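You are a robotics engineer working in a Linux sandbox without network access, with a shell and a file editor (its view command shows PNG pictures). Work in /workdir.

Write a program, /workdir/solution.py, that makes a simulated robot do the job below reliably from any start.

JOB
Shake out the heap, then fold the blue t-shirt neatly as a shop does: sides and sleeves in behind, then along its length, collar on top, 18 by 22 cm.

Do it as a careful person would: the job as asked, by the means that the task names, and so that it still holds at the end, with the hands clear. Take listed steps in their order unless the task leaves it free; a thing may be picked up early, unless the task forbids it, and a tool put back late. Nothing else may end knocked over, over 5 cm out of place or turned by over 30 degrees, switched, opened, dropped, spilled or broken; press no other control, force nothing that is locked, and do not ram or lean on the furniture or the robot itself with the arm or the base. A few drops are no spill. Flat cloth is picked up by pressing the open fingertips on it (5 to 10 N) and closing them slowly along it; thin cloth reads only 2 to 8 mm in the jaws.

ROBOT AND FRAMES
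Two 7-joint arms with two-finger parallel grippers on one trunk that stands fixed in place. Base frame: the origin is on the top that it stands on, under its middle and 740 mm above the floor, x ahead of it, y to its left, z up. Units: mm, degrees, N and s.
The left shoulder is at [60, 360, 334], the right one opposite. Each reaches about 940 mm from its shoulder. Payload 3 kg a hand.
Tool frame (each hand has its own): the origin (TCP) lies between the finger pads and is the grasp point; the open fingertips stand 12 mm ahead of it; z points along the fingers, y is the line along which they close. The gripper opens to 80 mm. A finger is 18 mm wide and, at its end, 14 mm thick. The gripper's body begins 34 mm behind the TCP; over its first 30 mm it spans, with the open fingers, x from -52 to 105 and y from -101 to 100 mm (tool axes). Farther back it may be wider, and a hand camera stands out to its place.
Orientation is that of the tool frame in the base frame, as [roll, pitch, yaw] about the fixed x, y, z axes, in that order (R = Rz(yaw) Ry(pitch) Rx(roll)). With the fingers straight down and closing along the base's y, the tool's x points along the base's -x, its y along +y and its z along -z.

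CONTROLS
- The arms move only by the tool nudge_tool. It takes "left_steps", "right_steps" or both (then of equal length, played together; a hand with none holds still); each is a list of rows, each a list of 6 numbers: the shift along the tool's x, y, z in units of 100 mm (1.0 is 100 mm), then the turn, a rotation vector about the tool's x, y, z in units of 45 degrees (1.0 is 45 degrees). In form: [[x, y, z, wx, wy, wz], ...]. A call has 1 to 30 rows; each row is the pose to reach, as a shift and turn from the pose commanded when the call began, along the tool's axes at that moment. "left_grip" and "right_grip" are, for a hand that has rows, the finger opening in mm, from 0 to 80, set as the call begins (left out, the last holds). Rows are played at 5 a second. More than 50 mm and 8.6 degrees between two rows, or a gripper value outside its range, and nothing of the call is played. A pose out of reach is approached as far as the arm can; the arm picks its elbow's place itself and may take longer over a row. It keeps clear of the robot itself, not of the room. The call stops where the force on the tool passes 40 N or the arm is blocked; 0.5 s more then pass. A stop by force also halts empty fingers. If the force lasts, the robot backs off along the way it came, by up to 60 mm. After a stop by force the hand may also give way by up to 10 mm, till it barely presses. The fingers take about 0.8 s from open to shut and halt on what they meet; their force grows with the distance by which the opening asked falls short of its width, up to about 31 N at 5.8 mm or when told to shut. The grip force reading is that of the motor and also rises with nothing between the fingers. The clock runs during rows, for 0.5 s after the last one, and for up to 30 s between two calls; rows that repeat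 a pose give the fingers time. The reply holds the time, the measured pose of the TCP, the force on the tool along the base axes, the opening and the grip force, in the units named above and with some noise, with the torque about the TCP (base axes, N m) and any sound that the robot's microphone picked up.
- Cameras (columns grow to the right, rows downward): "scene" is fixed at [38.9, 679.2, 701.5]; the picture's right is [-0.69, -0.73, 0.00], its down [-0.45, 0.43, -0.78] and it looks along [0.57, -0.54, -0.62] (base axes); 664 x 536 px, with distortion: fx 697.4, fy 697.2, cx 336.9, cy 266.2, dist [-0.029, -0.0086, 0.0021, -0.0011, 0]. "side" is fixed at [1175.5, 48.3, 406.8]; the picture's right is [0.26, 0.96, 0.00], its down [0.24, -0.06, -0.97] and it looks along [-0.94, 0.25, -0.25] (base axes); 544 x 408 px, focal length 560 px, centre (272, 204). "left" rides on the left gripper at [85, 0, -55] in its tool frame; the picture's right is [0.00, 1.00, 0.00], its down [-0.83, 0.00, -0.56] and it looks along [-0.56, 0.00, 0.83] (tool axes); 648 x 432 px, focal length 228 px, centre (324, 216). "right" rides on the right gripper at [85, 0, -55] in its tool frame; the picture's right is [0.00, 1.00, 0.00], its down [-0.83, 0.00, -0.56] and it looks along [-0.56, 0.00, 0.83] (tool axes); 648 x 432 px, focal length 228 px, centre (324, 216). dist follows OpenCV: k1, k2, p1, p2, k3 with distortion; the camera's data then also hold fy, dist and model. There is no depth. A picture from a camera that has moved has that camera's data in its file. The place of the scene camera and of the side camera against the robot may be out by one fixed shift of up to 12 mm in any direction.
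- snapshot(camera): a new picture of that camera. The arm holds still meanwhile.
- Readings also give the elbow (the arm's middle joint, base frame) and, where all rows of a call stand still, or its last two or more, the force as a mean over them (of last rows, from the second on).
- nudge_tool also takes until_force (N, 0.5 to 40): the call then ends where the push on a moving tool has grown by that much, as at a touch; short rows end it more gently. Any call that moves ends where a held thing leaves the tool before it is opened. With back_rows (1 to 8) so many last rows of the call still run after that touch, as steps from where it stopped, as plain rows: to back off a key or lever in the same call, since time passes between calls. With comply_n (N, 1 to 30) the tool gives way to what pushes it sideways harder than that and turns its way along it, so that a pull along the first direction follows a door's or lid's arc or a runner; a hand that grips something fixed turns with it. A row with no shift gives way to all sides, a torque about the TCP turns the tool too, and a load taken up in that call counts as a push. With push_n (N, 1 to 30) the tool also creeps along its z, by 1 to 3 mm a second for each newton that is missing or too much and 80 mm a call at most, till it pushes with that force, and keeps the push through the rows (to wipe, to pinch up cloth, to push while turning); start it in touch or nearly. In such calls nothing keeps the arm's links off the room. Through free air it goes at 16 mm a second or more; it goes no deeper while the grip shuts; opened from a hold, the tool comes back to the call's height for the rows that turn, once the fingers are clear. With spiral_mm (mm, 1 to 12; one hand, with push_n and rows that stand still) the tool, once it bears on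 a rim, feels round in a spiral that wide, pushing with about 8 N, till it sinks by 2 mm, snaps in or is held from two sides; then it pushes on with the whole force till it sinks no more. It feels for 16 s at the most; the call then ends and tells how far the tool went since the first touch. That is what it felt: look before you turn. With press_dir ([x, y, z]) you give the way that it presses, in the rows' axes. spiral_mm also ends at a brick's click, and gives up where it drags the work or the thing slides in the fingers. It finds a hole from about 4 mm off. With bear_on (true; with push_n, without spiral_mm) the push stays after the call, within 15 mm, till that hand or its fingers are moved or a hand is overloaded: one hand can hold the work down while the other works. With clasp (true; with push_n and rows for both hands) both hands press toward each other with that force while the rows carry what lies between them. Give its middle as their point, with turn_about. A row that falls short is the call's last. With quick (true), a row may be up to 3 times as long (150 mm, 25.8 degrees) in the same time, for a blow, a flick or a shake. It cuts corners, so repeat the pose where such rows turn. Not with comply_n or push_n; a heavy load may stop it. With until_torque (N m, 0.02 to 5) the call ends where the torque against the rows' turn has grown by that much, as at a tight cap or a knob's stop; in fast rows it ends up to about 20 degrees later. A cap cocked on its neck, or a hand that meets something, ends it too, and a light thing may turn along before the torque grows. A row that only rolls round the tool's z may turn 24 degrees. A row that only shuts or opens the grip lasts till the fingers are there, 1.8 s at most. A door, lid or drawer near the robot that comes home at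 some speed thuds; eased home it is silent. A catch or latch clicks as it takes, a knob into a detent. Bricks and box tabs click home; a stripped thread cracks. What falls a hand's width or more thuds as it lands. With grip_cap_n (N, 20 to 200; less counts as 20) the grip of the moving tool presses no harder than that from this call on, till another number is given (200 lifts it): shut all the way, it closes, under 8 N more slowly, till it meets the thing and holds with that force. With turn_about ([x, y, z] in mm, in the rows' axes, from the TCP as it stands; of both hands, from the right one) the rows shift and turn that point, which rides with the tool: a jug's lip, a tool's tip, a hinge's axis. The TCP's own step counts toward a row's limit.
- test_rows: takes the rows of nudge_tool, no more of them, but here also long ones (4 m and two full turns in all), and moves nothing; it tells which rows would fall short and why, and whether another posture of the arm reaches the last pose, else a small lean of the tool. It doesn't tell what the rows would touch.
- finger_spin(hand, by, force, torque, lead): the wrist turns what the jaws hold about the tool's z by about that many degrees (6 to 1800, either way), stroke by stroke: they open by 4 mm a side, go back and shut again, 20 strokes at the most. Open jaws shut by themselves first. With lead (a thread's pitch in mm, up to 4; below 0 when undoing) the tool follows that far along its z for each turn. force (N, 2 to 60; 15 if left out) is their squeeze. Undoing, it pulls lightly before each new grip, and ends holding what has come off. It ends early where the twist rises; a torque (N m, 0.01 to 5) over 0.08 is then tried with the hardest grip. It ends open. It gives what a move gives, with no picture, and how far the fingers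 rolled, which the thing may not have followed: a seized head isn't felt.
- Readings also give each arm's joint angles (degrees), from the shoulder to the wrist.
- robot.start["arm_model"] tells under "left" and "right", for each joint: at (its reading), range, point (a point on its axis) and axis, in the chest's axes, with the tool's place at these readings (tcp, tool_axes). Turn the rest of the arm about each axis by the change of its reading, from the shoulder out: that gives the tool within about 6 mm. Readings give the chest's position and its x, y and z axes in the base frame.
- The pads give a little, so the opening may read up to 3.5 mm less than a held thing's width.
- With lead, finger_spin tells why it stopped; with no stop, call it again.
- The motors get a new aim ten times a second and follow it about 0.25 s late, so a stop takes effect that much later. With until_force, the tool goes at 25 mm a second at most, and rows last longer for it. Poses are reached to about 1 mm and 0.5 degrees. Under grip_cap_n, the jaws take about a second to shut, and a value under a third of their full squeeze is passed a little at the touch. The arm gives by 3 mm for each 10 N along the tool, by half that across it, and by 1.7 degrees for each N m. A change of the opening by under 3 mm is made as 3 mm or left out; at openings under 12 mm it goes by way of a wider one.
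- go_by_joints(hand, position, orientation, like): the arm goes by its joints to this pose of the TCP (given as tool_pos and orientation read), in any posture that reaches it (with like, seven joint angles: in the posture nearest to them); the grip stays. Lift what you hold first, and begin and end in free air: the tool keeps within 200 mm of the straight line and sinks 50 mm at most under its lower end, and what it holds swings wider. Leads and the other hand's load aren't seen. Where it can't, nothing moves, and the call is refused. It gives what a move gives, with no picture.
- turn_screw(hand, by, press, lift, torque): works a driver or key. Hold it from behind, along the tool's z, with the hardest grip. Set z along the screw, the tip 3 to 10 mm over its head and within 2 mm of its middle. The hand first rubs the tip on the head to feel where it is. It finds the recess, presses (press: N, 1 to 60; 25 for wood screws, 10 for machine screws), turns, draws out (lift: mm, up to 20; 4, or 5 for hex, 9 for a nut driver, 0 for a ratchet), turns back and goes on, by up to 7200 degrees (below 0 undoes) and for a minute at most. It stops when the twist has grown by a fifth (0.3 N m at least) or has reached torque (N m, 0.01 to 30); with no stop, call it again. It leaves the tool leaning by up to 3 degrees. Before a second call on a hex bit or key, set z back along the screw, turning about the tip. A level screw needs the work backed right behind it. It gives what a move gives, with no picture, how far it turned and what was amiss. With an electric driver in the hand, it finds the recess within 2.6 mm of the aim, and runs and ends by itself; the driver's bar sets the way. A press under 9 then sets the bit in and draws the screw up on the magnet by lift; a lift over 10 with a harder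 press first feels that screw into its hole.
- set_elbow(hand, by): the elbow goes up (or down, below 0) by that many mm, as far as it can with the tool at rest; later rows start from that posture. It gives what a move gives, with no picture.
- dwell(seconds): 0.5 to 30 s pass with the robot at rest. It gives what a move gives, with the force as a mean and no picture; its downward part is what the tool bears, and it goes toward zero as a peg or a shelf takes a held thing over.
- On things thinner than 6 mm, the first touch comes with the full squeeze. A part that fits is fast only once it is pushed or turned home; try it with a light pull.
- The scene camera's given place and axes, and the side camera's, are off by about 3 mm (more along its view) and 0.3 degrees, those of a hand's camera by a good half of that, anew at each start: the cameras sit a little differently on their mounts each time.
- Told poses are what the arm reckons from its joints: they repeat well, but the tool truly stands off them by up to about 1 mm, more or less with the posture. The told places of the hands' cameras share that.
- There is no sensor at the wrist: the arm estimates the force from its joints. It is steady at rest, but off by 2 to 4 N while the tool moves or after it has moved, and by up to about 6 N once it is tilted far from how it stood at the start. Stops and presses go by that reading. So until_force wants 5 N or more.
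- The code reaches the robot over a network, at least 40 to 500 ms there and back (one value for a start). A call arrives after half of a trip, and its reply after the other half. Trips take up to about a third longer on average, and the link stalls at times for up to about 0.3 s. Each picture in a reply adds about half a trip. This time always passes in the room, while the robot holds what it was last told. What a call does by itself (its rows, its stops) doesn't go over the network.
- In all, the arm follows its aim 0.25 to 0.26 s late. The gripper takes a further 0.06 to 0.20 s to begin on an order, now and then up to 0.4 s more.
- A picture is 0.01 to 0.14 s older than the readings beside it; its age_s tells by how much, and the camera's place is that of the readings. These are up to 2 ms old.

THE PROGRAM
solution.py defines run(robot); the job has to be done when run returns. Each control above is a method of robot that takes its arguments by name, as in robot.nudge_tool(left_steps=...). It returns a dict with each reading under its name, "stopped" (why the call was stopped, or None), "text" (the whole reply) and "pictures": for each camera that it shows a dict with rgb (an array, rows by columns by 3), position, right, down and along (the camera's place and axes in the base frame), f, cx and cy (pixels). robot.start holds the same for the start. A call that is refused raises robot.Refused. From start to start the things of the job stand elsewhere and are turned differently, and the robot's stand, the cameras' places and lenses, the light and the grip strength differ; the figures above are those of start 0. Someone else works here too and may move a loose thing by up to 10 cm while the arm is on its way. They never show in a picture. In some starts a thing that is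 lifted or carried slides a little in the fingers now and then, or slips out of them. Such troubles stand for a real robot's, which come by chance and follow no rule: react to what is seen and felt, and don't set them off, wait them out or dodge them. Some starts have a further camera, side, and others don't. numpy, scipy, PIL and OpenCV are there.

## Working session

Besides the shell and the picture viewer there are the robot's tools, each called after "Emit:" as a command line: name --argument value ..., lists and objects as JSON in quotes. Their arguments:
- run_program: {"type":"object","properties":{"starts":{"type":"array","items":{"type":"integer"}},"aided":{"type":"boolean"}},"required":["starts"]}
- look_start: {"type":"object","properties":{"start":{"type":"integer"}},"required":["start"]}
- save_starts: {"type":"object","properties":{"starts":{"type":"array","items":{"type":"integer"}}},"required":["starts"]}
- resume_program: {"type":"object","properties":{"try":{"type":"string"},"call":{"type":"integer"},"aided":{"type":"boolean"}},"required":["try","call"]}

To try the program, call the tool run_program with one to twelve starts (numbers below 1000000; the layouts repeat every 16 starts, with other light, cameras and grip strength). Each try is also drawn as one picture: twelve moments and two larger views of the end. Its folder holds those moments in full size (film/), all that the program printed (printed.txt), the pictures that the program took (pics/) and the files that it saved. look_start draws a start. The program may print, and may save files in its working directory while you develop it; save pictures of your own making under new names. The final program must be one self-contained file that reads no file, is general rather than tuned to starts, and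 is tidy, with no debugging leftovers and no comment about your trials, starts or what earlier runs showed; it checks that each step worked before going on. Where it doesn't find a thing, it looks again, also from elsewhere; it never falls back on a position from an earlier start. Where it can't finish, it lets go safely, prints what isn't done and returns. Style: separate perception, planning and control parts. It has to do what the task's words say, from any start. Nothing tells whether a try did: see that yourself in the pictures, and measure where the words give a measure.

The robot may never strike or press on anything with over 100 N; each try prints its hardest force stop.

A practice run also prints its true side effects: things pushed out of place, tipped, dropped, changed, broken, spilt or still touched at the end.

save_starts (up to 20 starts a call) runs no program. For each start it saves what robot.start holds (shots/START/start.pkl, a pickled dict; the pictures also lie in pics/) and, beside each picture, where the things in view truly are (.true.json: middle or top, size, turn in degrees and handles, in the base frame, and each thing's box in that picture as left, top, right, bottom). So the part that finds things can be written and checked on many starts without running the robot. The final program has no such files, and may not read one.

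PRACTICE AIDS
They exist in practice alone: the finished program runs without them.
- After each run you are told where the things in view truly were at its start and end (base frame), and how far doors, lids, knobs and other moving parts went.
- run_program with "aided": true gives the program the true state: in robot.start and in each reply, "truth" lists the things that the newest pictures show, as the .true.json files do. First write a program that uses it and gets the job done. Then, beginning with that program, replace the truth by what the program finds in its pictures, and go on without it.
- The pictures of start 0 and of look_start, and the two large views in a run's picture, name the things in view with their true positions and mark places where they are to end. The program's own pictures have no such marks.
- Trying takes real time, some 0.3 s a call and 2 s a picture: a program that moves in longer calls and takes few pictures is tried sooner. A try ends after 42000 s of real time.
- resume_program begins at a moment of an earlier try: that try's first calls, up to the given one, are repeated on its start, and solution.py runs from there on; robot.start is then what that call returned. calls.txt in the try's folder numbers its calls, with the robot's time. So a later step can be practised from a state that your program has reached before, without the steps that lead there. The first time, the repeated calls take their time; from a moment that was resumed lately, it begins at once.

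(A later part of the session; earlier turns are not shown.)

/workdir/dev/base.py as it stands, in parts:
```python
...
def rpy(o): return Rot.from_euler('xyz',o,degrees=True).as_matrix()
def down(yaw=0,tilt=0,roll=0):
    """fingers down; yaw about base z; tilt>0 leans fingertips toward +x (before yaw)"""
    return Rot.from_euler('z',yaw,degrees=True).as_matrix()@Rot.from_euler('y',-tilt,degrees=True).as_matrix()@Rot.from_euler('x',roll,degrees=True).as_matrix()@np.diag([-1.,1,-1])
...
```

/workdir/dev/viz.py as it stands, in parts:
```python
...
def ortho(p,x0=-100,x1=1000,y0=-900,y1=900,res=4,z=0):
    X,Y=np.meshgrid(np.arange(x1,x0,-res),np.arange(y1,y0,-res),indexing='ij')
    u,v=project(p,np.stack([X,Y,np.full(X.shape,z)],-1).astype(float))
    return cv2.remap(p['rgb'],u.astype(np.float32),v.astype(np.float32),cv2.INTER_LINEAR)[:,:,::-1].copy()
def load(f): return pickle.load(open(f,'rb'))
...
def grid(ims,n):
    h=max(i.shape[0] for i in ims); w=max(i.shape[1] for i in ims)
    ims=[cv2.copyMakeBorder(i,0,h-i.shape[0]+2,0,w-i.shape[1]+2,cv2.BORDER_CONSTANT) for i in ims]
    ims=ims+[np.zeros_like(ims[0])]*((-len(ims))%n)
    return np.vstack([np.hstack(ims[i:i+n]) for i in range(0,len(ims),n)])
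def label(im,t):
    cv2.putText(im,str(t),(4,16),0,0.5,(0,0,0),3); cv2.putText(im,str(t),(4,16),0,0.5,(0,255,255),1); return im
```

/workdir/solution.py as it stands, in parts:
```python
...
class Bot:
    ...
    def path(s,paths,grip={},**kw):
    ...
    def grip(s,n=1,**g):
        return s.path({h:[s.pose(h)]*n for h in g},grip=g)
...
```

View /workdir/v/a.png

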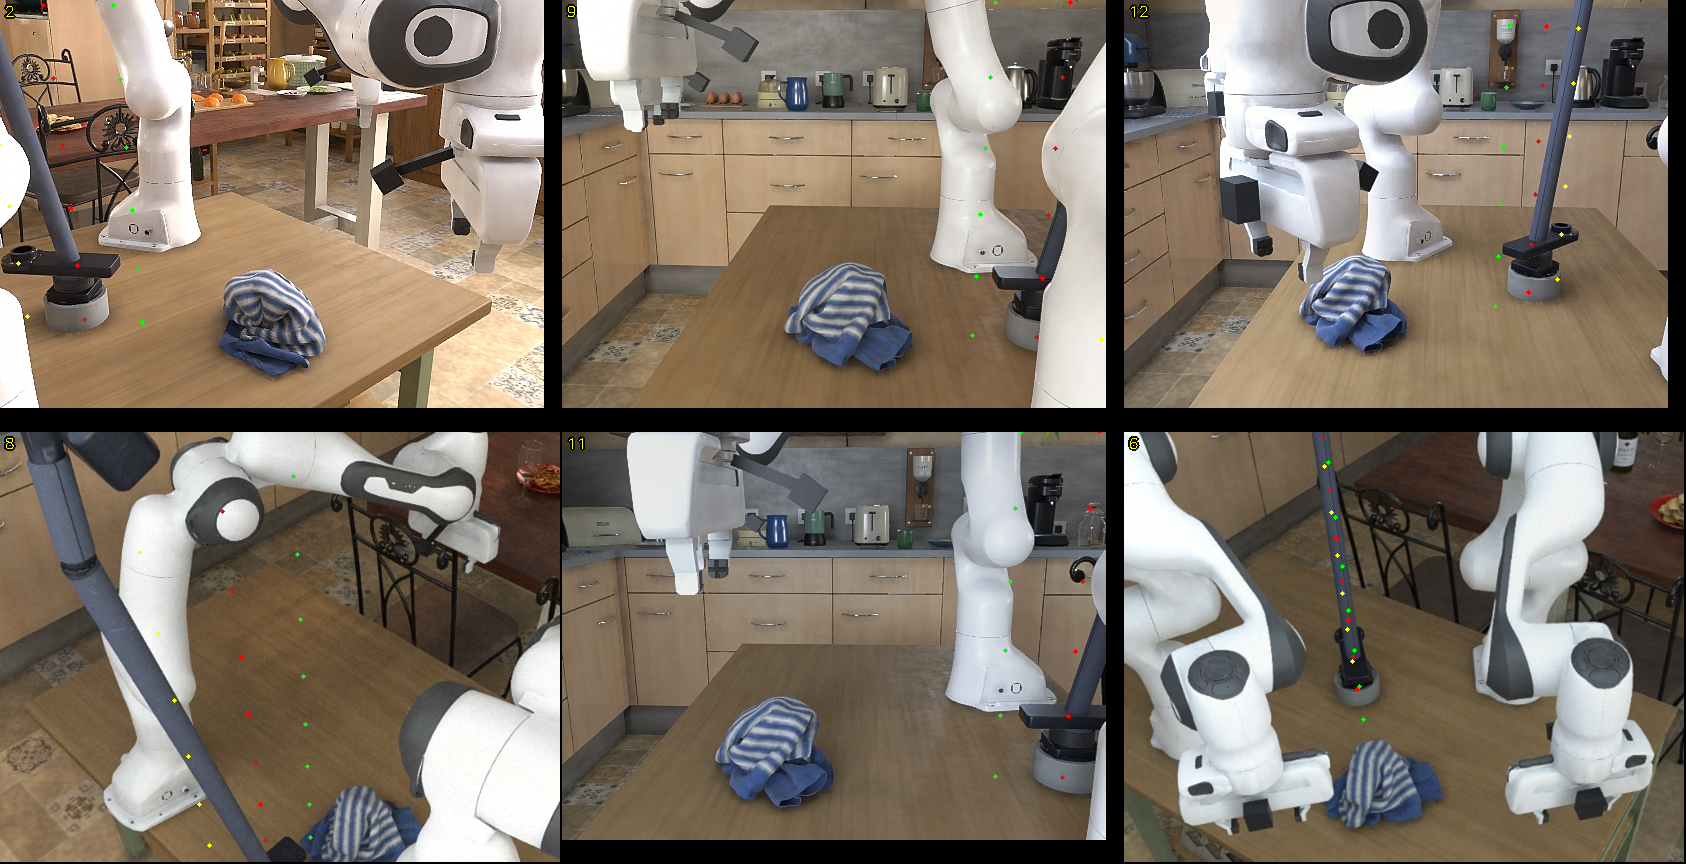

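```bash
cd /workdir/dev && python3 -c "
import pickle,re,collections
for s in (3,9):
    o=pickle.load(open(f'../runs/006_start{s}/reach.pkl','rb'))
    print(o[0])
    c=collections.Counter(re.sub(r'-?[\d.]+','N',r['text']) for G,r in o)
    for k,v in c.most_common(7): print(v,k[:420])
"
```

```text
({'left': (array([ 133.10248363, -198.71106939,  483.74556215]), -151.9384826511022, np.float64(-6.018575378717358))}, {'stopped': None, 'text': 'left hand would fall short: row 2, 3 (row 2: the arm would meet the other arm; short by 200.0 mm and 42.0 degrees; no clear posture reaches the last pose from here)', 'left hand would fall short': 'row 2, 3 (row 2: the arm would meet the other arm; short by 200.0 mm and 42.0 degrees; no clear posture reaches the last pose from here)'})
153 every row is in reach
17 right hand would fall short: row N, N (row N: the arm would meet the other arm; short by N mm and N degrees; another posture of the arm reaches the last pose)
15 left hand would fall short: row N, N (row N: the arm would meet the other arm; short by N mm and N degrees; no clear posture reaches the last pose from here)
13 left hand would fall short: row N, N (row N: the arm would meet the other arm; short by N mm and N degrees; another posture of the arm reaches the last pose)
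9 right hand would fall short: row N, N (row N: the arm would meet the other arm; short by N mm and N degrees; no clear posture reaches the last pose from here)
5 left hand would fall short: row N, N (row N: the arm is stretched; short by N mm and N degrees; no clear posture reaches the last pose from here)
4 left hand would fall short: row N (row N: the arm would meet the robot's body; short by N mm and N degrees; no clear posture reaches the last pose from here; it does with the tool turned by [N, N, N] degrees about the base axes)
({'left': (array([346.55077238,  79.22389699, 337.68426028]), np.float64(-39.42646069367555), 21.509841229572118), 'right': (array([ 615.59875001, -207.13357154,  337.68426028]), np.float64(125.85631253510167), 21.509841229572118)}, {'stopped': None, 'text': 'every row is in reach', 'every row is in reach': ''})
187 every row is in reach
13 right hand would fall short: row N, N (row N: joint N, N at its end (N is at the shoulder); short by N mm and N degrees; another posture of the arm reaches the last pose)
10 left hand would fall short: row N (row N: the arm would meet the other arm; short by N mm and N degrees; another posture of the arm reaches the last pose)
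6 left hand would fall short: row N, N (row N: joint N, N at its end (N is at the shoulder); short by N mm and N degrees; another posture of the arm reaches the last pose)
4 right hand would fall short: row N, N (row N: joint N, N at its end (N is at the shoulder); short by N mm and N degrees; no clear posture reaches the last pose from here; it does with the tool turned by [N, N, N] degrees about the base axes)
4 left hand would fall short: row N (row N: the arm would meet the robot's body; short by N mm and N degrees; no clear posture reaches the last pose from here; it does with the tool turned by [N, N, N] degrees about the base axes)
3 left hand would fall short: row N, N (row N: joint N, N at its end (N is at the shoulder); short by N mm and N degrees; no clear posture reaches the last pose from here)
```

```bash
cd /workdir/dev && cat > kin.py <<'EOF'
import numpy as np
SIDE = {"left": 1.0, "right": -1.0}
UP = np.array([0.0, 0.0, 1.0])

def unit(v):
    return v / np.maximum(np.linalg.norm(v, axis=-1, keepdims=True), 1e-9)

def dot(a, b):
    return (a * b).sum(-1)

def posture(hand, p, R):
    """Elbow-up posture for tool poses: spheres that cover the arm, and the slack to its limits."""
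    S = np.array([60.0, 360.0 * SIDE[hand], 334.0])
    x, y, z = R[..., 0], R[..., 1], R[..., 2]
    head = p - 207.0 * z
    fore = unit(head - S - 250 * UP)
    for _ in range(4):
        out = unit(fore - dot(fore, z)[..., None] * z)
        W = head - 88.0 * out
        span = np.linalg.norm(W - S, axis=-1)
        line = (W - S) / span[..., None]
        d = np.clip(span, 200.0, 715.0)
        a = (326.6 ** 2 - 392.8 ** 2 + d * d) / (2 * d)
        rise = unit(UP - line[..., 2:] * line)
        E = S + a[..., None] * line + np.sqrt(326.6 ** 2 - a * a)[..., None] * rise
        limb = unit(W - E)
        fore = unit(limb + 0.215 * np.cross(np.cross(line, rise), limb))
    out = unit(fore - dot(fore, z)[..., None] * z)
    bend = np.degrees(np.arccos(np.clip(dot(fore, z), -1, 1)))
    twist = SIDE[hand] * np.degrees(np.arctan2(dot(out, y), -dot(out, x))) * -1
    return S,E,W,head,span,bend,twist,fore,out,line,rise
EOF
python3 -c "
exec(open('base.py').read())
from kin import *
for h,p,o,q in [('left',[425.8, 533.7, 372.3],[180,0,180],[-22.8, -26.8, -2.3, 139.7, -1.1, 67.0, -24.4]),('right',[666.0, 14.5, 265.4],[180,0,180],[30.3, 32.7, 1.9, 81.6, -1.2, 65.6, 32.3]),('left',[418.4, 367.1, 400.2],[-179.9, -33.8, -180.0],[-14.9, -13.3, 12.8, 120.8, 1.2, 106.0, -3.4]),('right',[448.8, -301.8, 350.2],[180.0, 50.2, -90.2],[59.3, -56.4, -64.1, 149.6, 1.4, 55.5, -83.8]),('left',[435.7, 366.9, 59.6],[180,0,180],[-13.2, 10.7, 9.9, 159.0, -9.3, 11.0, 5.7])]:
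    r=posture(h,np.array(p),rpy(o)); print(h,r[1].round(),r[2].round(),r[4:7],q)
"
```

```text
left [ -2. 330. 653.] [346. 496. 579.] (np.float64(400.78287066912077), np.float64(91.28011891526936), np.float64(-25.400688853677458)) [-22.8, -26.8, -2.3, 139.7, -1.1, 67.0, -24.4]
right [ 264. -234.  555.] [591. -32. 472.] (np.float64(639.5356192185922), np.float64(89.9806319550245), np.float64(31.715517888010698)) [30.3, 32.7, 1.9, 81.6, -1.2, 65.6, 32.3]
left [ 70. 360. 660.] [460. 366. 621.] (np.float64(492.79672606284765), np.float64(130.1898227558986), np.float64(-1.0142586182774298)) [-14.9, -13.3, 12.8, 120.8, 1.2, 106.0, -3.4]
right [  16. -348.  657.] [ 365. -443.  504.] (np.float64(358.41701311094636), np.float64(94.29333646143759), np.float64(-108.04285830155445)) [59.3, -56.4, -64.1, 149.6, 1.4, 55.5, -83.8]
left [198. 363. 630.] [348. 365. 267.] (np.float64(295.5511956948286), np.float64(34.49541503989585), np.float64(-1.0521598035593598)) [-13.2, 10.7, 9.9, 159.0, -9.3, 11.0, 5.7]
```

```bash
cd /workdir/dev && cat > kin.py <<'EOF'
import numpy as np
SIDE = {"left": 1.0, "right": -1.0}
UP = np.array([0.0, 0.0, 1.0])

def unit(v):
    return v / np.maximum(np.linalg.norm(v, axis=-1, keepdims=True), 1e-9)

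def dot(a, b):
    return (a * b).sum(-1)

ARM_RADII = np.array([65, 65, 55, 55, 60, 55, 50, 32, 32, 32, 24, 30.0])
BODY = np.array([[0, 0, 30, 55], [25, 0, 100, 45], [-40, 0, 220, 25], [-65, 0, 340, 25], [-100, 0, 480, 25]]
                + [[60, y, z, 75] for y in (-360, 360) for z in (40, 140, 240, 334)], float)
def gaps(a, ra, b, rb):
    return (np.linalg.norm(a[..., :, None, :] - b[..., None, :, :], axis=-1) - ra[:, None] - rb).min((-1, -2))

def posture(hand, p, R):
    S = np.array([60.0, 360.0 * SIDE[hand], 334.0])
    x, y, z = R[..., 0], R[..., 1], R[..., 2]
    head = p - 207.0 * z
    ahead = unit((head - S) * [1, 1, 0])
    fore = np.zeros_like(ahead)
    for _ in range(3):
        lean = fore + 0.8 * ahead
        out = unit(lean - dot(lean, z)[..., None] * z)
        W = head - 88.0 * out
        span = np.linalg.norm(W - S, axis=-1)
        line = unit(W - S)
        d = np.clip(span, 200.0, 715.0)[..., None]
        a = (326.6 ** 2 - 392.8 ** 2 + d * d) / (2 * d)
        rise = unit(UP - line[..., 2:] * line)
        E = S + a * line + np.sqrt(326.6 ** 2 - a * a) * rise
        limb = unit(W - E)
        fore = unit(limb - 0.215 * np.cross(np.cross(line, rise), limb))
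    bend = np.degrees(np.arctan2(dot(fore, out), dot(fore, z)))
    twist = (-SIDE[hand] * np.degrees(np.arctan2(dot(out, y), -dot(out, x))) + 225) % 360 - 225
    balls = np.stack([(S + E) / 2, E, E + (W - E) / 3, E + (W - E) * 2 / 3, W, head, p - 130 * z,
                      p - 66 * z, p - 66 * z + 72 * y, p - 66 * z - 72 * y, p + 88 * x - 57 * z, p - 15 * z], -2)
    body = gaps(balls[..., 3:, :], ARM_RADII[3:], BODY[:, :3], BODY[:, 3])
    return balls, dict(near=span - 212, far=715 - span, bend=bend + 33, tw1=twist + 209, tw2=119 - twist, body=body)
EOF
cat > chk.py <<'EOF'
exec(open('base.py').read())
from kin import *
import re,collections
park={'left':(np.array([400,200,300.]),-45,0),'right':(np.array([400,-200,300.]),45,0)}
rec=[]
for s in (3,11,9,14,2,6):
    for G,r in pickle.load(open(f'../runs/006_start{s}/reach.pkl','rb')):
        G2={**park,**G}; B={};M={}
        for h,(p,yw,t) in G2.items():
            B[h],m=posture(h,p,down(yw,t))
            if h in G:
                for k,v in m.items(): M[k]=min(M.get(k,1e9),float(v))
        M['other']=float(gaps(B['left'],ARM_RADII,B['right'],ARM_RADII))
        t=r['text']; why='ok' if t.startswith('every') else re.search(r'\(row \d: ([^;(]*)',t).group(1).strip()+(' |alt' if 'another posture' in t else '')
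        rec.append((why,M,G,t))
for k,edges in dict(near=[-999,0,15,30,50,80,999],far=[-999,0,10,25,50,999],body=[-999,-20,0,15,30,50,999],other=[-999,-20,0,15,30,50,80,999],tw1=[-999,0,15,30,999],tw2=[-999,0,15,30,999],bend=[-99,0,20,33,45,60,999]).items():
    th=dict(near=30,far=15,body=25,other=40,tw1=15,tw2=15,bend=10)
    print(k)
    for a,b in zip(edges,edges[1:]):
        c=collections.Counter(w for w,M,G,t in rec if a<=M[k]<b and all(M[j]>th[j] for j in th if j!=k))
        print('  ',a,b,dict(c))
n=0
for w,M,G,t in rec:
    if w!='ok' and all(M[j]>th[j] for j in th) and n<22: n+=1; print({h:(g[0].round().tolist(),round(g[1]),round(g[2])) for h,g in G.items()},t[:5],t[28:110])
EOF
python3 chk.py
```

```text
near
   -999 0 {'ok': 21, 'joint 2, 4 at its end |alt': 8, "the arm would meet the robot's body |alt": 4, 'joint 4 at its end |alt': 4, 'the arm would meet the other arm |alt': 1, "the arm would meet the robot's body": 1}
   0 15 {'ok': 26, 'joint 4 at its end |alt': 5, 'the arm would meet the other arm |alt': 1}
   15 30 {'ok': 47, 'joint 4 at its end |alt': 1, 'the arm would meet the other arm |alt': 1}
   30 50 {'ok': 65, 'the arm would meet the other arm |alt': 2}
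   50 80 {'ok': 89, 'the arm would meet the other arm |alt': 2}
   80 999 {'ok': 570, 'the arm would meet the other arm |alt': 36, "the arm would meet the robot's body": 1, 'joint 1 at its end |alt': 1, 'the arm would meet the other arm': 1}
far
   -999 0 {'ok': 4, 'the arm is stretched': 22, 'the arm would meet the other arm': 12, 'the arm would meet the other arm |alt': 1}
   0 10 {'ok': 5, 'the arm would meet the other arm |alt': 2}
   10 25 {'ok': 8, 'the arm would meet the other arm |alt': 2}
   25 50 {'ok': 14, 'the arm would meet the other arm |alt': 1}
   50 999 {'ok': 705, 'the arm would meet the other arm |alt': 37, "the arm would meet the robot's body": 1, 'joint 1 at its end |alt': 1, 'the arm would meet the other arm': 1}
body
   -999 -20 {'the arm would meet the other arm': 12, 'ok': 2, 'the arm would meet the other arm |alt': 1, "the arm would meet the robot's body": 11}
   -20 0 {'the arm would meet the other arm': 6, "the arm would meet the robot's body": 3, 'ok': 4, "the arm would meet the robot's body |alt": 2}
   0 15 {"the arm would meet the robot's body": 1, 'ok': 10, 'the arm would meet the other arm': 1}
   15 30 {'ok': 12, "the arm would meet the robot's body": 2, 'the arm would meet the other arm': 1, "the arm would meet the robot's body |alt": 1}
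   30 50 {'ok': 17, 'the arm would meet the other arm |alt': 4}
   50 999 {'ok': 704, 'the arm would meet the other arm |alt': 36, 'joint 1 at its end |alt': 1}
other
   -999 -20 {'the arm would meet the other arm': 8, 'ok': 17, 'the arm would meet the other arm |alt': 6, 'joint 1 at its end': 1}
   -20 0 {'the arm would meet the other arm': 4, 'ok': 14, 'the arm would meet the other arm |alt': 7}
   0 15 {'the arm would meet the other arm': 8, 'the arm would meet the other arm |alt': 5, 'ok': 12}
   15 30 {'the arm would meet the other arm |alt': 4, 'the arm would meet the other arm': 5, 'ok': 18}
   30 50 {'the arm would meet the other arm |alt': 11, 'joint 1 at its end |alt': 1, 'the arm would meet the other arm': 3, 'ok': 27}
   50 80 {'ok': 78, 'the arm would meet the other arm |alt': 23}
   80 999 {'ok': 631, 'the arm would meet the other arm |alt': 13, "the arm would meet the robot's body": 1, 'the arm would meet the other arm': 1}
tw1
   -999 0 {'ok': 12, "the arm would meet the robot's body |alt": 2, 'the arm would meet the other arm |alt': 1}
   0 15 {"the arm would meet the robot's body |alt": 5}
   15 30 {'ok': 2}
   30 999 {'ok': 722, 'the arm would meet the other arm |alt': 40, "the arm would meet the robot's body": 1, 'joint 1 at its end |alt': 1, 'the arm would meet the other arm': 1}
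tw2
   -999 0 {'the arm would meet the other arm |alt': 2, 'ok': 12}
   0 15 {'ok': 30, 'the arm would meet the other arm |alt': 2, "the arm would meet the robot's body |alt": 1}
   15 30 {'ok': 46, 'the arm would meet the other arm |alt': 2}
   30 999 {'ok': 678, 'the arm would meet the other arm |alt': 38, "the arm would meet the robot's body": 1, 'joint 1 at its end |alt': 1, 'the arm would meet the other arm': 1}
bend
   -99 0 {'ok': 2}
   0 20 {'ok': 58, 'the arm would meet the other arm |alt': 2}
   20 33 {'ok': 166, 'the arm would meet the other arm |alt': 3}
   33 45 {'the arm would meet the other arm |alt': 4, 'ok': 140}
   45 60 {'ok': 96, 'the arm would meet the other arm |alt': 10, "the arm would meet the robot's body": 1, 'the arm would meet the other arm': 1}
   60 999 {'ok': 282, 'the arm would meet the other arm |alt': 21, 'joint 1 at its end |alt': 1}
{'right': ([378.0, 321.0, 15.0], 37, 22)} right  row 2, 3 (row 2: the arm would meet the other arm; short by 233.0 mm and 10.0 deg
{'left': ([400.0, -264.0, 15.0], -37, 42)} left  row 2, 3 (row 2: the arm would meet the other arm; short by 151.0 mm and 13.0 degr
{'left': ([397.0, -114.0, 15.0], -129, -32)} left  row 2, 3 (row 2: the arm would meet the other arm; short by 121.0 mm and 31.0 degr
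{'right': ([338.0, 191.0, 15.0], 163, -23)} right  row 2, 3 (row 2: the arm would meet the other arm; short by 161.0 mm and 46.0 deg
{'right': ([311.0, 173.0, 15.0], 124, 0)} right  row 2, 3 (row 2: the arm would meet the other arm; short by 113.0 mm and 22.0 deg
{'left': ([327.0, -110.0, 15.0], -121, -31)} left  row 2, 3 (row 2: the arm would meet the other arm; short by 123.0 mm and 28.0 degr
{'left': ([258.0, -263.0, 15.0], -100, 34)} left  row 2 (row 2: the arm would meet the other arm; short by 73.0 mm and 9.0 degrees; 
{'left': ([284.0, -357.0, 15.0], -125, 0)} left  row 1, 2, 3 (row 1: the arm would meet the other arm; short by 6.0 mm and 1.0 degr
{'left': ([289.0, -377.0, 15.0], -23, 0)} left  row 1, 2, 3 (row 1: the arm would meet the other arm; short by 16.0 mm and 1.0 deg
{'right': ([282.0, 166.0, 15.0], 63, 0)} right  row 2, 3 (row 2: the arm would meet the other arm; short by 95.0 mm and 5.0 degre
{'left': ([201.0, -238.0, 15.0], 49, -33)} left  row 2, 3 (row 2: the arm would meet the other arm; short by 131.0 mm and 26.0 degr
{'left': ([99.0, -230.0, 15.0], -114, 7)} left  row 3 (row 3: the arm would meet the robot's body; short by 87.0 mm and 0.0 degree
{'right': ([482.0, 118.0, 15.0], 33, -38)} right  row 2 (row 2: the arm would meet the other arm; short by 21.0 mm and 2.0 degrees;
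{'right': ([404.0, 22.0, 15.0], 124, -34)} right  row 2, 3 (row 2: the arm would meet the other arm; short by 56.0 mm and 17.0 degr
{'left': ([236.0, -177.0, 15.0], -169, -36)} left  row 2, 3 (row 2: the arm would meet the other arm; short by 8.0 mm and 2.0 degrees
{'right': ([349.0, 187.0, 15.0], 139, -42)} right  row 2, 3 (row 2: the arm would meet the other arm; short by 200.0 mm and 48.0 deg
{'left': ([360.0, -250.0, 15.0], -149, 38)} left  row 2, 3 (row 2: joint 1 at its end (1 is at the shoulder); short by 85.0 mm and 2
{'left': ([491.0, -166.0, 15.0], -11, 1)} left  row 2, 3 (row 2: the arm would meet the other arm; short by 41.0 mm and 3.0 degree
{'right': ([294.0, 1.0, 15.0], 92, -43)} right  row 2, 3 (row 2: the arm would meet the other arm; short by 74.0 mm and 17.0 degr
{'right': ([350.0, 90.0, 15.0], 172, 0)} right  row 2, 3 (row 2: the arm would meet the other arm; short by 21.0 mm and 8.0 degre
{'right': ([319.0, 130.0, 15.0], 39, 0)} right  row 2, 3 (row 2: the arm would meet the other arm; short by 65.0 mm and 1.0 degre
{'right': ([96.0, 210.0, 15.0], 109, 0)} right  row 2, 3 (row 2: the arm would meet the other arm; short by 11.0 mm and 1.0 degre
```

```bash
cd /workdir/dev && cat > base2.py <<'EOF'
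import time, pickle, os, re, itertools
import numpy as np, cv2
from scipy.spatial.transform import Rotation
HANDS=('left','right')
FLIP=np.diag([-1.,1,-1])
def axes(pose):
    pose=np.asarray(pose,float)
    a=pose[...,[5,4,3]]*[1,-1,1]
    return (Rotation.from_euler('xyz',a.reshape(-1,3),degrees=True).as_matrix()@FLIP).reshape(pose.shape[:-1]+(3,3))
def wrap_yaw(hand,yaw):
    mid=-70*SIDE[hand]
    return (yaw-mid+180)%360-180+mid
def slack(hand,poses):
    b,m=posture(hand,poses[...,:3],axes(poses))
    return b,np.min([m['near']-10,m['far'],2*m['bend'],2*(m['tw1']-10),2*m['tw2'],m['body']-10],0)
def heading(v): return np.degrees(np.arctan2(v[1],v[0]))
def choose(paths,yaws,tilts=(-24,-12,0,12,24)):
    """paths: hand -> (n,3) points; yaws: hand -> list of (yaw,cost). returns hand -> (yaw,tilt)"""
    C={}
    for h,P in paths.items():
        c=np.array([(wrap_yaw(h,y+f),t,k+abs(t)*0.5+abs(wrap_yaw(h,y+f)+45*SIDE[h])*0.03) for y,k in yaws[h] for f in (0,180) for t in tilts])
        poses=np.zeros((len(c),len(P),6)); poses[...,:3]=P; poses[...,3]=c[:,:1]; poses[...,4]=c[:,1:2]
        b,s=slack(h,poses); C[h]=(c,b,s.min(1))
    (cl,bl,sl),(cr,br,sr)=C['left'],C['right']
    g=gaps(bl[:,None],ARM_RADII,br[None],ARM_RADII).min(-1)-25
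    s=np.minimum(np.minimum(sl[:,None],sr[None]),g)
    sc=np.minimum(s,30)*3-cl[:,2:]-cr[:,2]
    i,j=np.unravel_index(sc.argmax(),sc.shape)
    print('choose',cl[i,:2].round(),cr[j,:2].round(),'slack',round(s[i,j]))
    return {'left':cl[i,:2],'right':cr[j,:2]}
class Bot:
    def __init__(s,robot):
        s.r=robot; s.last=dict(robot.start); s.n=0
    def pose(s,h):
        R=Rotation.from_euler('xyz',s.last[h+'_orientation'],degrees=True).as_matrix()@FLIP
        roll,pitch,yaw=Rotation.from_matrix(R).as_euler('xyz',degrees=True)
        return np.array([*s.last[h+'_tool_pos'],wrap_yaw(h,yaw),-pitch,roll])
    def note(s,r):
        s.last={**s.last,**r}
        for k,v in r.items():
            if 'short' in k: print('  SHORT',k,v)
        if r['stopped']: print('  STOP',r['stopped'][:100])
        return r
    def play(s,paths,grip={},**kw):
        n=max(len(v) for v in paths.values())
        for i in range(0,n,30):
            a={}
            for h,v in paths.items():
                v=np.array(v[i:i+30]); p0=s.pose(h); R0=axes(p0)
                a[h+'_steps']=np.hstack([(v[:,:3]-p0[:3])@R0/100,Rotation.from_matrix(R0.T@axes(v)).as_rotvec(degrees=True)/45]).tolist()
                if h in grip and i==0: a[h+'_grip']=grip[h]
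            r=s.note(s.r.nudge_tool(**a,**kw))
            if r['stopped']: break
        return r
    def move(s,goals,step=45,grip={},hold=0,astep=8.2,**kw):
        goals={h:np.vstack([s.pose(h),np.atleast_2d(g)]) for h,g in goals.items()}
        out={h:[] for h in goals}
        n=len(next(iter(goals.values()))); step=np.broadcast_to(step,n-1)
        for k in range(n-1):
            m=max(max(np.linalg.norm(g[k+1,:3]-g[k,:3])/step[k],np.linalg.norm(g[k+1,3:]-g[k,3:])/astep) for g in goals.values())
            m=max(1,int(np.ceil(m)))
            for h,g in goals.items(): out[h]+=[g[k]+(g[k+1]-g[k])*(j+1)/m for j in range(m)]
        for h in out: out[h]+=[out[h][-1]]*hold
        return s.play(out,grip,**kw)
    def still(s,hands=HANDS,n=1,grip=None,**kw):
        a={h+'_steps':[[0]*6]*n for h in hands}
        if grip is not None: a.update({h+'_grip':grip for h in hands})
        return s.note(s.r.nudge_tool(**a,**kw))
    def snap(s,cam,tag=''):
        r=s.note(s.r.snapshot(camera=cam))
        p=dict(r['pictures'][cam]); p['truth']=r.get('truth'); p['cam']=cam
        p['state']={k:v for k,v in s.last.items() if k not in('pictures','text')}
        s.n+=1
        pickle.dump(p,open(f'snap_{s.n:03d}_{tag}_{cam}.pkl','wb'))
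        return p
    def truth(s):
        return s.last['truth'][0]
    def brief(b,tag):
        r=b.last; T=b.truth() if r.get('truth') else {}
        I=lambda v: None if v is None else np.round(v).astype(int).tolist()
        with open('log.txt','a') as f: print(tag,'t',r['clock'],'w',round(time.time()%10000),*[f"{h[0]} {r[h+'_tool_pos']} F{I(r[h+'_ft_force'])} gap {r[h+'_finger_gap']}" for h in HANDS],I(T.get('own_corners')),I(T.get('neck')),T.get('lies_open'),T.get('top_z'),file=f)
def start_no(): return int(re.search(r'start(\d+)',os.getcwd()).group(1))
def P6(p,z,o,roll=0): return np.array([p[0],p[1],z,o[0],o[1],roll],float)
def pinch(b,P,O,op=40,mode=0,z0=110):
    b.move({h:[P6(P[h],z0,O[h]),P6(P[h],45,O[h]),P6(P[h],21,O[h])] for h in P},step=[45,45,15],grip={h:op for h in P}); b.brief('near')
    b.still(list(P),2,push_n=7); b.brief('pressed')
    if mode==0: b.still(list(P),1,grip=0)
    elif mode==1: b.still(list(P),1,grip=0,grip_cap_n=200)
    elif mode==2: b.still(list(P),1,grip=0,push_n=7)
    b.brief('closed')
def look(b,tag,c=(380,0),z=480):
    b.move({h:[b.pose(h)+[0,0,70,0,0,0],[c[0]-20,c[1]+150*SIDE[h],z,0,-18,0]] for h in HANDS},grip={h:b.last[h+'_finger_gap'].__round__() for h in HANDS} and {}); 
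    b.brief(tag); return [b.snap(h,tag) for h in HANDS]
EOF
cat > e5.py <<'EOF'
def run(robot):
    b=Bot(robot); s=start_no(); T=b.truth()
    V={3:dict(mode=0,shake=0,hem=45,drag=45,top='tip',cl='par'),19:dict(mode=0,shake=1,hem=45,drag=45,top='sh',cl='perp'),35:dict(mode=2,shake=2,hem=0,drag=45,top='mid',cl='par'),
       11:dict(mode=0,shake=2,hem=90,drag=30,top='sh',cl='par'),27:dict(mode=1,shake=0,hem=90,drag=100,top='mid',cl='perp'),43:dict(mode=0,shake=1,hem=0,drag=100,top='tip',cl='perp')}[s]
    print(V)
    tips=sorted([np.array(p,float) for p in T['own_corners'][2:]],key=lambda p:-p[1])
    u=unit((tips[0]-tips[1])*[1,1,0]); a=heading(u)-90
    P={'left':tips[0]-u*12,'right':tips[1]+u*12}; O={'left':(a-90,12),'right':(a+90,12)}
    pinch(b,P,O,40,V['mode'],150)
    def two(x,z,w,O): return {h:P6([x,SIDE[h]*w/2],z,O[h]) for h in HANDS}
    seq=lambda *ws:{h:[w[h] for w in ws] for h in HANDS}
    O1={'left':(-90,0),'right':(90,0)}
    b.move(seq({h:P6(P[h],80,O[h]) for h in HANDS},two(330,330,395,O1),two(330,330,395,O1),two(560,60,390,O1),two(600,30,380,O1))); b.brief('laid')
    b.still(grip=45); look(b,'one')
    T=b.truth(); hem=sorted([np.array(p,float) for p in T['own_corners'][:2]],key=lambda p:-p[1])
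    u=unit((hem[0]-hem[1])*[1,1,0]); n=np.array([u[1],-u[0],0]); a=heading(u)-90
    P={'left':hem[0]-u*14+n*14,'right':hem[1]+u*14+n*14}
    O={h:(a-SIDE[h]*V['hem'],0) for h in HANDS}
    pinch(b,P,O,40,V['mode'])
    O1={h:(-SIDE[h]*V['hem'],0) for h in HANDS}; O2={h:(-SIDE[h]*V['hem'],{0:-20,45:-20,90:-20}[V['hem']]) for h in HANDS}
    w=275
    b.move(seq({h:P6(P[h],80,O[h]) for h in HANDS},two(520,520,w,O1))); b.brief('hung')
    if V['shake']==1: b.play(seq(*[two(520+dx,520+dz,w,O1) for dx,dz in [(50,30),(-50,-20),(50,30),(-50,-20),(0,0),(0,0)]]),quick=True)
    if V['shake']==2: b.play(seq(*[two(520,520+dz,w,O1) for dz in (60,-50,60,-50,0,0)]),quick=True)
    b.snap('side','hung'); b.snap('scene','hung')
    b.move(seq(two(630,470,w,O1))); b.brief('far')
    b.move(seq(two(610,400,w,O1),two(260,60,w,O2),two(215,25,w,O2)),step=V['drag'],quick=V['drag']>50); b.brief('laid')
    b.still(grip=45); look(b,'two')
    T=b.truth(); C=np.array(T['own_corners'],float); C[:,2]=0; neck=np.array(T['neck'],float)*[1,1,0]
    o=C[:2].mean(0); v=unit(C[0]-C[1]); v*=np.sign(v[1]); u=np.array([v[1],-v[0],0]); L=(neck-o)@u
    hem=max(C[:2],key=lambda p:p@v); tip=max(C[2:],key=lambda p:p@v); sh=neck+v*135-u*25
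    top={'tip':tip-v*18,'sh':sh,'mid':(tip+sh)/2-v*8}[V['top']]
    P={'right':hem-v*14+u*16,'left':top}
    def arc(p):
        r=(p-o)@v-88; c=p-v*r
        return np.array([c+v*r*np.cos(t)+UP*(20+0.8*r*np.sin(t)) for t in np.radians([0,30,60,90,120,150,180])])
    A={h:arc(P[h]) for h in HANDS}
    y=heading(u)-(90 if V['cl']=='par' else 0)
    O=choose(A,{h:[(y,0)] for h in HANDS})
    b.move({h:P6(P[h],200,O[h]) for h in HANDS})
    pinch(b,P,O,35,V['mode'])
    b.move({h:[P6(p,p[2]+3,O[h]) for p in A[h][1:]] for h in HANDS},step=25); b.brief('folded')
    b.snap('side','f'); b.snap('scene','f')
    b.still(grip=30); b.brief('open')
    b.move({h:b.pose(h)+[0,0,150,0,0,0] for h in HANDS}); look(b,'three'); b.snap('side','e'); b.snap('scene','e')
EOF
cat kin.py base2.py e5.py > ../solution.py; cat > fake.py <<'EOF'
"""kinematic stand-in for syntax checks"""
import numpy as np,pickle,os,sys,runpy
from scipy.spatial.transform import Rotation as Ro
class Fake:
    class Refused(Exception): pass
    def __init__(s,n,truths=None):
        s.start=pickle.load(open(f'/workdir/shots/{n%16}/start.pkl','rb')); s.st={k:v for k,v in s.start.items() if k!='pictures'}
        import json
        s.start['truth']=s.st['truth']=json.load(open(f'/workdir/shots/{n%16}/pics/000_scene.true.json'))['things']; s.truths=truths or []; s.k=0
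    def nudge_tool(s,**a):
        for h in ('left','right'):
            if h+'_steps' in a:
                r=np.array(a[h+'_steps'],float); assert len(r)<=30
                f=3 if a.get('quick') else 1
                d=np.diff(np.vstack([np.zeros(6),r]),axis=0); assert np.linalg.norm(d[:,:3],axis=1).max()<=0.5*f, d
                Q=Ro.from_rotvec(np.vstack([np.zeros(3),r[:,3:]*45]),degrees=True); assert np.degrees((Q[:-1].inv()*Q[1:]).magnitude()).max()<=8.6*f
                R=Ro.from_euler('xyz',s.st[h+'_orientation'],degrees=True)
                s.st[h+'_tool_pos']=(s.st[h+'_tool_pos']+R.apply(r[-1,:3]*100)).round(1).tolist(); s.st[h+'_orientation']=(R*Q[-1]).as_euler('xyz',degrees=True).tolist()
        s.st['clock']+=0.2*len(r)+0.7
        return dict(s.st,pictures={})
    def snapshot(s,camera):
        if camera=='left' and s.truths: s.st['truth']=[s.truths.pop(0)]
        return dict(stopped=None,pictures={camera:s.start['pictures'][camera]},truth=s.st['truth'])
EOF
mkdir -p /tmp/t/start19 && cd /tmp/t/start19 && python3 -c "
import sys; sys.path.insert(0,'/workdir/dev')
from fake import *
f=Fake(19,[dict(own_corners=[[349,-172,2],[396,139,2],[612,165,7],[580,-228,18]],neck=[512,-34,6]),dict(own_corners=[[200,-155,2],[200,155,2],[500,225,7],[500,-225,18]],neck=[630,0,6])])
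runpy.run_path('/workdir/solution.py')['run'](f); print(f.st['clock'])"
```

```text
{'mode': 0, 'shake': 1, 'hem': 45, 'drag': 45, 'top': 'sh', 'cl': 'perp'}
choose [0. 0.] [0. 0.] slack 32
49.099999999999994
```

Emit:
run_program --starts '[3,19,35,11,27,43]' --aided true

```text
start 3: the program ran to its end; ended at 60 s after 34 calls; force stops 0; side effects: none; picture: runs/007_start3/film.png
truly, at the start (base frame, mm): blue t-shirt middle [426.0, -5.0, 32.0], its own corners (two of the hem, then the upper outer ends) [[505.0, -15.0, 1.0], [432.0, -9.0, 1.0], [397.0, 102.0, 1.0], [465.0, -91.0, 1.0]], the middle of its top edge [348.0, 34.0, 5.0], 20% lying open
truly, at the end (base frame, mm): blue t-shirt middle [448.0, -101.0, 13.0], its own corners (two of the hem, then the upper outer ends) [[181.0, -155.0, 5.0], [438.0, -128.0, 2.0], [534.0, 66.0, 3.0], [431.0, -155.0, 5.0]], the middle of its top edge [616.0, -111.0, 2.0], 43% lying open
{'mode': 0, 'shake': 0, 'hem': 45, 'drag': 45, 'top': 'tip', 'cl': 'par'}
choose [9. 0.] [  9. -12.] slack -65

start 19: the program ran to its end; ended at 67 s after 35 calls; force stops 0; side effects: none; picture: runs/007_start19/film.png
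truly, at the start (base frame, mm): blue t-shirt middle [426.0, -4.0, 32.0], its own corners (two of the hem, then the upper outer ends) [[505.0, -15.0, 1.0], [432.0, -9.0, 1.0], [397.0, 102.0, 1.0], [465.0, -90.0, 1.0]], the middle of its top edge [348.0, 34.0, 5.0], 20% lying open
truly, at the end (base frame, mm): blue t-shirt middle [415.0, -7.0, 6.0], its own corners (two of the hem, then the upper outer ends) [[191.0, -160.0, 10.0], [194.0, 66.0, 15.0], [479.0, 140.0, 6.0], [492.0, -150.0, 11.0]], the middle of its top edge [617.0, 5.0, 2.0], 83% lying open
{'mode': 0, 'shake': 1, 'hem': 45, 'drag': 45, 'top': 'sh', 'cl': 'perp'}
choose [-1.  0.] [179.   0.] slack 82

start 35: the program ran to its end; ended at 64 s after 35 calls; force stops 0; side effects: none; picture: runs/007_start35/film.png
truly, at the start (base frame, mm): blue t-shirt middle [426.0, -4.0, 32.0], its own corners (two of the hem, then the upper outer ends) [[505.0, -15.0, 1.0], [432.0, -9.0, 1.0], [397.0, 102.0, 1.0], [465.0, -90.0, 1.0]], the middle of its top edge [348.0, 34.0, 5.0], 20% lying open
truly, at the end (base frame, mm): blue t-shirt middle [422.0, -25.0, 7.0], its own corners (two of the hem, then the upper outer ends) [[200.0, -157.0, 13.0], [208.0, 42.0, 13.0], [518.0, 113.0, 14.0], [515.0, -156.0, 5.0]], the middle of its top edge [619.0, 9.0, 2.0], 69% lying open
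{'mode': 2, 'shake': 2, 'hem': 0, 'drag': 45, 'top': 'mid', 'cl': 'par'}
choose [-89.   0.] [91.  0.] slack 34

start 11: the program ran to its end; ended at 64 s after 35 calls; force stops 0; side effects: none; picture: runs/007_start11/film.png
truly, at the start (base frame, mm): blue t-shirt middle [444.0, -10.0, 32.0], its own corners (two of the hem, then the upper outer ends) [[523.0, -21.0, 1.0], [450.0, -14.0, 1.0], [415.0, 97.0, 1.0], [483.0, -96.0, 1.0]], the middle of its top edge [367.0, 29.0, 5.0], 21% lying open
truly, at the end (base frame, mm): blue t-shirt middle [417.0, -6.0, 6.0], its own corners (two of the hem, then the upper outer ends) [[206.0, -164.0, 4.0], [204.0, 53.0, 14.0], [477.0, 155.0, 7.0], [504.0, -165.0, 12.0]], the middle of its top edge [616.0, 15.0, 3.0], 85% lying open
{'mode': 0, 'shake': 2, 'hem': 90, 'drag': 30, 'top': 'sh', 'cl': 'par'}
choose [-89.   0.] [91.  0.] slack 42

start 27: the program ran to its end; ended at 70 s after 34 calls; force stops 0; side effects: none; picture: runs/007_start27/film.png
truly, at the start (base frame, mm): blue t-shirt middle [444.0, -10.0, 32.0], its own corners (two of the hem, then the upper outer ends) [[523.0, -21.0, 1.0], [450.0, -14.0, 1.0], [415.0, 97.0, 1.0], [483.0, -96.0, 1.0]], the middle of its top edge [367.0, 29.0, 5.0], 21% lying open
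truly, at the end (base frame, mm): blue t-shirt middle [414.0, -21.0, 7.0], its own corners (two of the hem, then the upper outer ends) [[191.0, -149.0, 9.0], [197.0, 49.0, 17.0], [533.0, 74.0, 22.0], [497.0, -207.0, 13.0]], the middle of its top edge [600.0, -1.0, 2.0], 71% lying open
{'mode': 1, 'shake': 0, 'hem': 90, 'drag': 100, 'top': 'mid', 'cl': 'perp'}
choose [0. 0.] [0. 0.] slack 33

start 43: the program ran to its end; ended at 66 s after 35 calls; force stops 0; side effects: none; picture: runs/007_start43/film.png
truly, at the start (base frame, mm): blue t-shirt middle [444.0, -9.0, 32.0], its own corners (two of the hem, then the upper outer ends) [[523.0, -20.0, 1.0], [450.0, -14.0, 1.0], [415.0, 97.0, 1.0], [483.0, -96.0, 1.0]], the middle of its top edge [367.0, 29.0, 5.0], 21% lying open
truly, at the end (base frame, mm): blue t-shirt middle [423.0, -10.0, 7.0], its own corners (two of the hem, then the upper outer ends) [[202.0, -145.0, 2.0], [204.0, 56.0, 13.0], [494.0, 71.0, 13.0], [530.0, -153.0, 4.0]], the middle of its top edge [621.0, 24.0, 2.0], 69% lying open
{'mode': 0, 'shake': 1, 'hem': 0, 'drag': 100, 'top': 'tip', 'cl': 'perp'}
choose [-1.  0.] [-1.  0.] slack 35
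```

```bash
cd /workdir/dev; cat > show.py <<'EOF'
import sys
from viz import *
run,pat=sys.argv[1],sys.argv[2]; res=float(sys.argv[3]) if len(sys.argv)>3 else 1.6; n=int(sys.argv[4]) if len(sys.argv)>4 else 3
ims=[]
for d in sorted(glob.glob(f'../runs/{run}_start*'),key=lambda d:int(d.split('start')[1])):
    for pt in pat.split(','):
      for f in sorted(glob.glob(f'{d}/snap_*{pt}.pkl')):
        p=load(f); t=d.split('start')[1]+' '+f.split('snap_')[1][:-4]
        if p['cam'] in('left','right'):
            im=ortho(p,60,760,-350,350,res,3)
            if p.get('truth'):
                T=p['truth'][0]
                for q in T['own_corners']+[T['neck']]: cv2.circle(im,(int((350-q[1])/res),int((760-q[0])/res)),2,(0,0,255),-1)
                t+=f" {T['lies_open']}"
        else: im=cv2.resize(p['rgb'][:,:,::-1],(int(700/res),int(700/res*0.78)),interpolation=cv2.INTER_AREA)
        ims.append(label(im,t))
cv2.imwrite('../v/a.png',grid(ims,n))
EOF
python3 show.py 007 two_left,three_left 1.8 4; for s in 3 27; do cut -c1-125 ../runs/007_start$s/log.txt; done
```

```text
near t 4.4 w 6975 l [400.8, 90.7, 21.4] F[-2, 3, 0] gap 40.0 r [460.4, -79.5, 21.3] F[1, 0, 2] gap 40.0 [[505, -15, 1], [432,
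pressed t 5.5 w 7020 l [401.3, 90.1, 18.5] F[-2, 2, 2] gap 40.0 r [460.5, -79.8, 19.5] F[0, 0, 4] gap 40.0 [[505, -15, 1], [4
closed t 7.6 w 7111 l [401.4, 90.2, 19.1] F[-2, 1, 2] gap 4.5 r [461.1, -79.2, 19.4] F[0, 0, 4] gap 6.0 [[505, -17, 1], [432,
laid t 12.3 w 7351 l [599.4, 189.4, 30.8] F[-2, 1, 1] gap 4.2 r [599.3, -189.1, 29.1] F[0, 0, 1] gap 5.2 [[353, -169, 10], [3
one t 17.4 w 7448 l [360.2, 150.2, 479.7] F[0, 0, -1] gap 45.0 r [360.3, -150.1, 481.1] F[2, 0, 1] gap 45.2 [[353, -169, 10],
near t 21.3 w 7474 l [376.7, 125.0, 20.5] F[-4, 0, 4] gap 40.0 r [367.8, -155.9, 20.8] F[2, -1, 1] gap 40.2 [[353, -172, 11],
pressed t 22.4 w 7498 l [376.8, 125.2, 19.8] F[-2, 0, 4] gap 40.0 r [367.6, -156.4, 16.8] F[1, -1, 1] gap 40.2 [[353, -175, 1
closed t 28.1 w 7662 l [376.7, 125.2, 19.8] F[-2, 1, 3] gap 0.0 r [367.6, -156.4, 16.9] F[1, -1, 1] gap 4.2 [[350, -172, 13],
hung t 31.6 w 7759 l [519.3, 138.2, 520.3] F[-1, 2, 0] gap 0.0 r [521.5, -138.9, 519.3] F[0, -1, 0] gap 4.2 [[504, -155, 515]
far t 33.4 w 7802 l [630.7, 137.0, 470.9] F[-2, 0, 0] gap 0.0 r [629.7, -136.4, 470.5] F[0, 0, 0] gap 4.2 [[613, -153, 466], 
laid t 37.1 w 7906 l [214.2, 137.1, 24.0] F[-1, 2, 1] gap 0.0 r [216.3, -135.0, 23.6] F[2, 0, 1] gap 4.2 [[199, -151, 27], [4
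two t 41.5 w 7961 l [360.4, 150.2, 480.6] F[-4, 0, 1] gap 44.5 r [360.3, -149.8, 480.5] F[0, 0, 0] gap 44.5 [[192, -156, 6], 
near t 47.0 w 7996 l [619.5, -20.9, 20.3] F[-2, 0, 3] gap 35.5 r [443.4, -132.3, 22.9] F[0, -1, 6] gap 34.8 [[192, -155, 6], 
pressed t 48.6 w 8042 l [619.6, -20.7, 18.1] F[-2, -1, 3] gap 32.5 r [443.4, -132.3, 22.8] F[0, -1, 7] gap 34.8 [[192, -155, 
closed t 50.5 w 8098 l [619.9, -20.6, 18.4] F[-1, 1, 2] gap 3.0 r [443.6, -131.5, 23.3] F[1, 0, 7] gap 7.0 [[194, -155, 5], [
folded t 53.0 w 8167 l [527.0, -36.8, 163.6] F[-1, 1, 2] gap 3.0 r [426.6, -136.2, 42.5] F[2, 0, 0] gap 6.8 [[182, -155, 5], 
open t 54.8 w 8215 l [527.1, -36.8, 163.4] F[-1, 1, 2] gap 30.0 r [426.7, -136.2, 42.4] F[2, 0, 0] gap 29.8 [[181, -155, 5], 
three t 58.6 w 8238 l [361.0, 149.4, 481.3] F[0, 1, -1] gap 30.0 r [360.0, -151.0, 480.9] F[2, 0, 0] gap 29.8 [[181, -155, 5]
near t 4.5 w 6974 l [419.1, 85.6, 20.9] F[-2, 0, 0] gap 39.9 r [479.2, -85.0, 20.9] F[-1, 0, 1] gap 39.9 [[523, -21, 1], [450
pressed t 5.7 w 7024 l [419.4, 84.9, 17.1] F[-1, 0, 3] gap 40.2 r [479.1, -84.4, 18.6] F[-1, 0, 5] gap 39.9 [[523, -21, 1], [
closed t 8.1 w 7144 l [419.3, 84.5, 17.0] F[-1, 0, 3] gap 4.2 r [479.1, -84.1, 18.9] F[1, 0, 5] gap 4.8 [[523, -22, 1], [450,
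laid t 13.1 w 7374 l [600.2, 189.3, 30.2] F[-1, 0, 0] gap 4.2 r [598.9, -190.2, 27.1] F[0, 1, 0] gap 4.8 [[358, -167, 10], [3
one t 18.6 w 7486 l [359.3, 149.8, 479.7] F[0, 0, -1] gap 45.3 r [360.8, -149.0, 480.6] F[2, 0, -1] gap 45.0 [[358, -167, 10]
near t 23.5 w 7519 l [395.5, 124.5, 21.4] F[-1, -1, 1] gap 40.2 r [372.8, -155.4, 21.2] F[1, 0, 1] gap 39.9 [[360, -168, 11],
pressed t 24.8 w 7555 l [395.2, 124.8, 19.2] F[0, -1, 1] gap 40.2 r [372.8, -155.9, 16.8] F[2, 1, 1] gap 39.9 [[361, -169, 11
closed t 30.5 w 7737 l [395.4, 124.8, 18.6] F[-2, -1, 0] gap 3.0 r [373.0, -155.7, 17.2] F[2, 1, 2] gap 3.3 [[371, -166, 8], 
hung t 34.0 w 7834 l [520.0, 138.8, 519.9] F[-1, -1, -1] gap 3.0 r [518.8, -137.3, 520.4] F[0, 1, -1] gap 3.3 [[518, -147, 51
far t 36.4 w 7883 l [630.1, 138.0, 469.4] F[-2, 0, 0] gap 3.0 r [630.0, -136.3, 468.5] F[1, 0, -2] gap 3.3 [[629, -146, 460],
laid t 39.4 w 7948 l [215.4, 137.7, 25.4] F[0, 0, 1] gap 3.0 r [216.6, -136.3, 24.1] F[0, 0, 0] gap 3.3 [[216, -149, 19], [20
two t 45.2 w 7993 l [359.1, 149.9, 480.2] F[-1, 1, -1] gap 45.3 r [360.3, -149.4, 480.3] F[0, 2, -1] gap 44.7 [[200, -150, 17
near t 51.1 w 8022 l [540.9, 165.7, 20.8] F[-1, 1, 0] gap 35.4 r [215.7, 146.8, 19.9] F[2, 0, 1] gap 34.5 [[200, -150, 17], [
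pressed t 52.4 w 8043 l [541.0, 165.8, 15.6] F[1, 0, 4] gap 35.4 r [216.1, 147.0, 17.6] F[1, -1, 1] gap 34.5 [[200, -150, 17]
closed t 58.2 w 8144 l [541.1, 165.8, 15.9] F[0, 2, 4] gap 3.3 r [216.1, 147.2, 17.8] F[1, -1, 1] gap 2.4 [[190, -149, 9], [1
folded t 61.4 w 8205 l [539.2, 23.0, 22.7] F[-2, 0, 3] gap 3.0 r [215.1, 39.6, 23.1] F[1, 0, 2] gap 2.4 [[191, -149, 9], [202
open t 63.7 w 8254 l [539.2, 23.4, 22.8] F[-1, 0, 2] gap 30.0 r [215.6, 39.7, 22.1] F[1, 0, 1] gap 30.3 [[191, -149, 9], [200
three t 68.5 w 8282 l [360.7, 150.5, 479.3] F[0, 0, 0] gap 30.0 r [360.3, -150.4, 479.3] F[0, 2, -1] gap 30.3 [[191, -149, 9]
```

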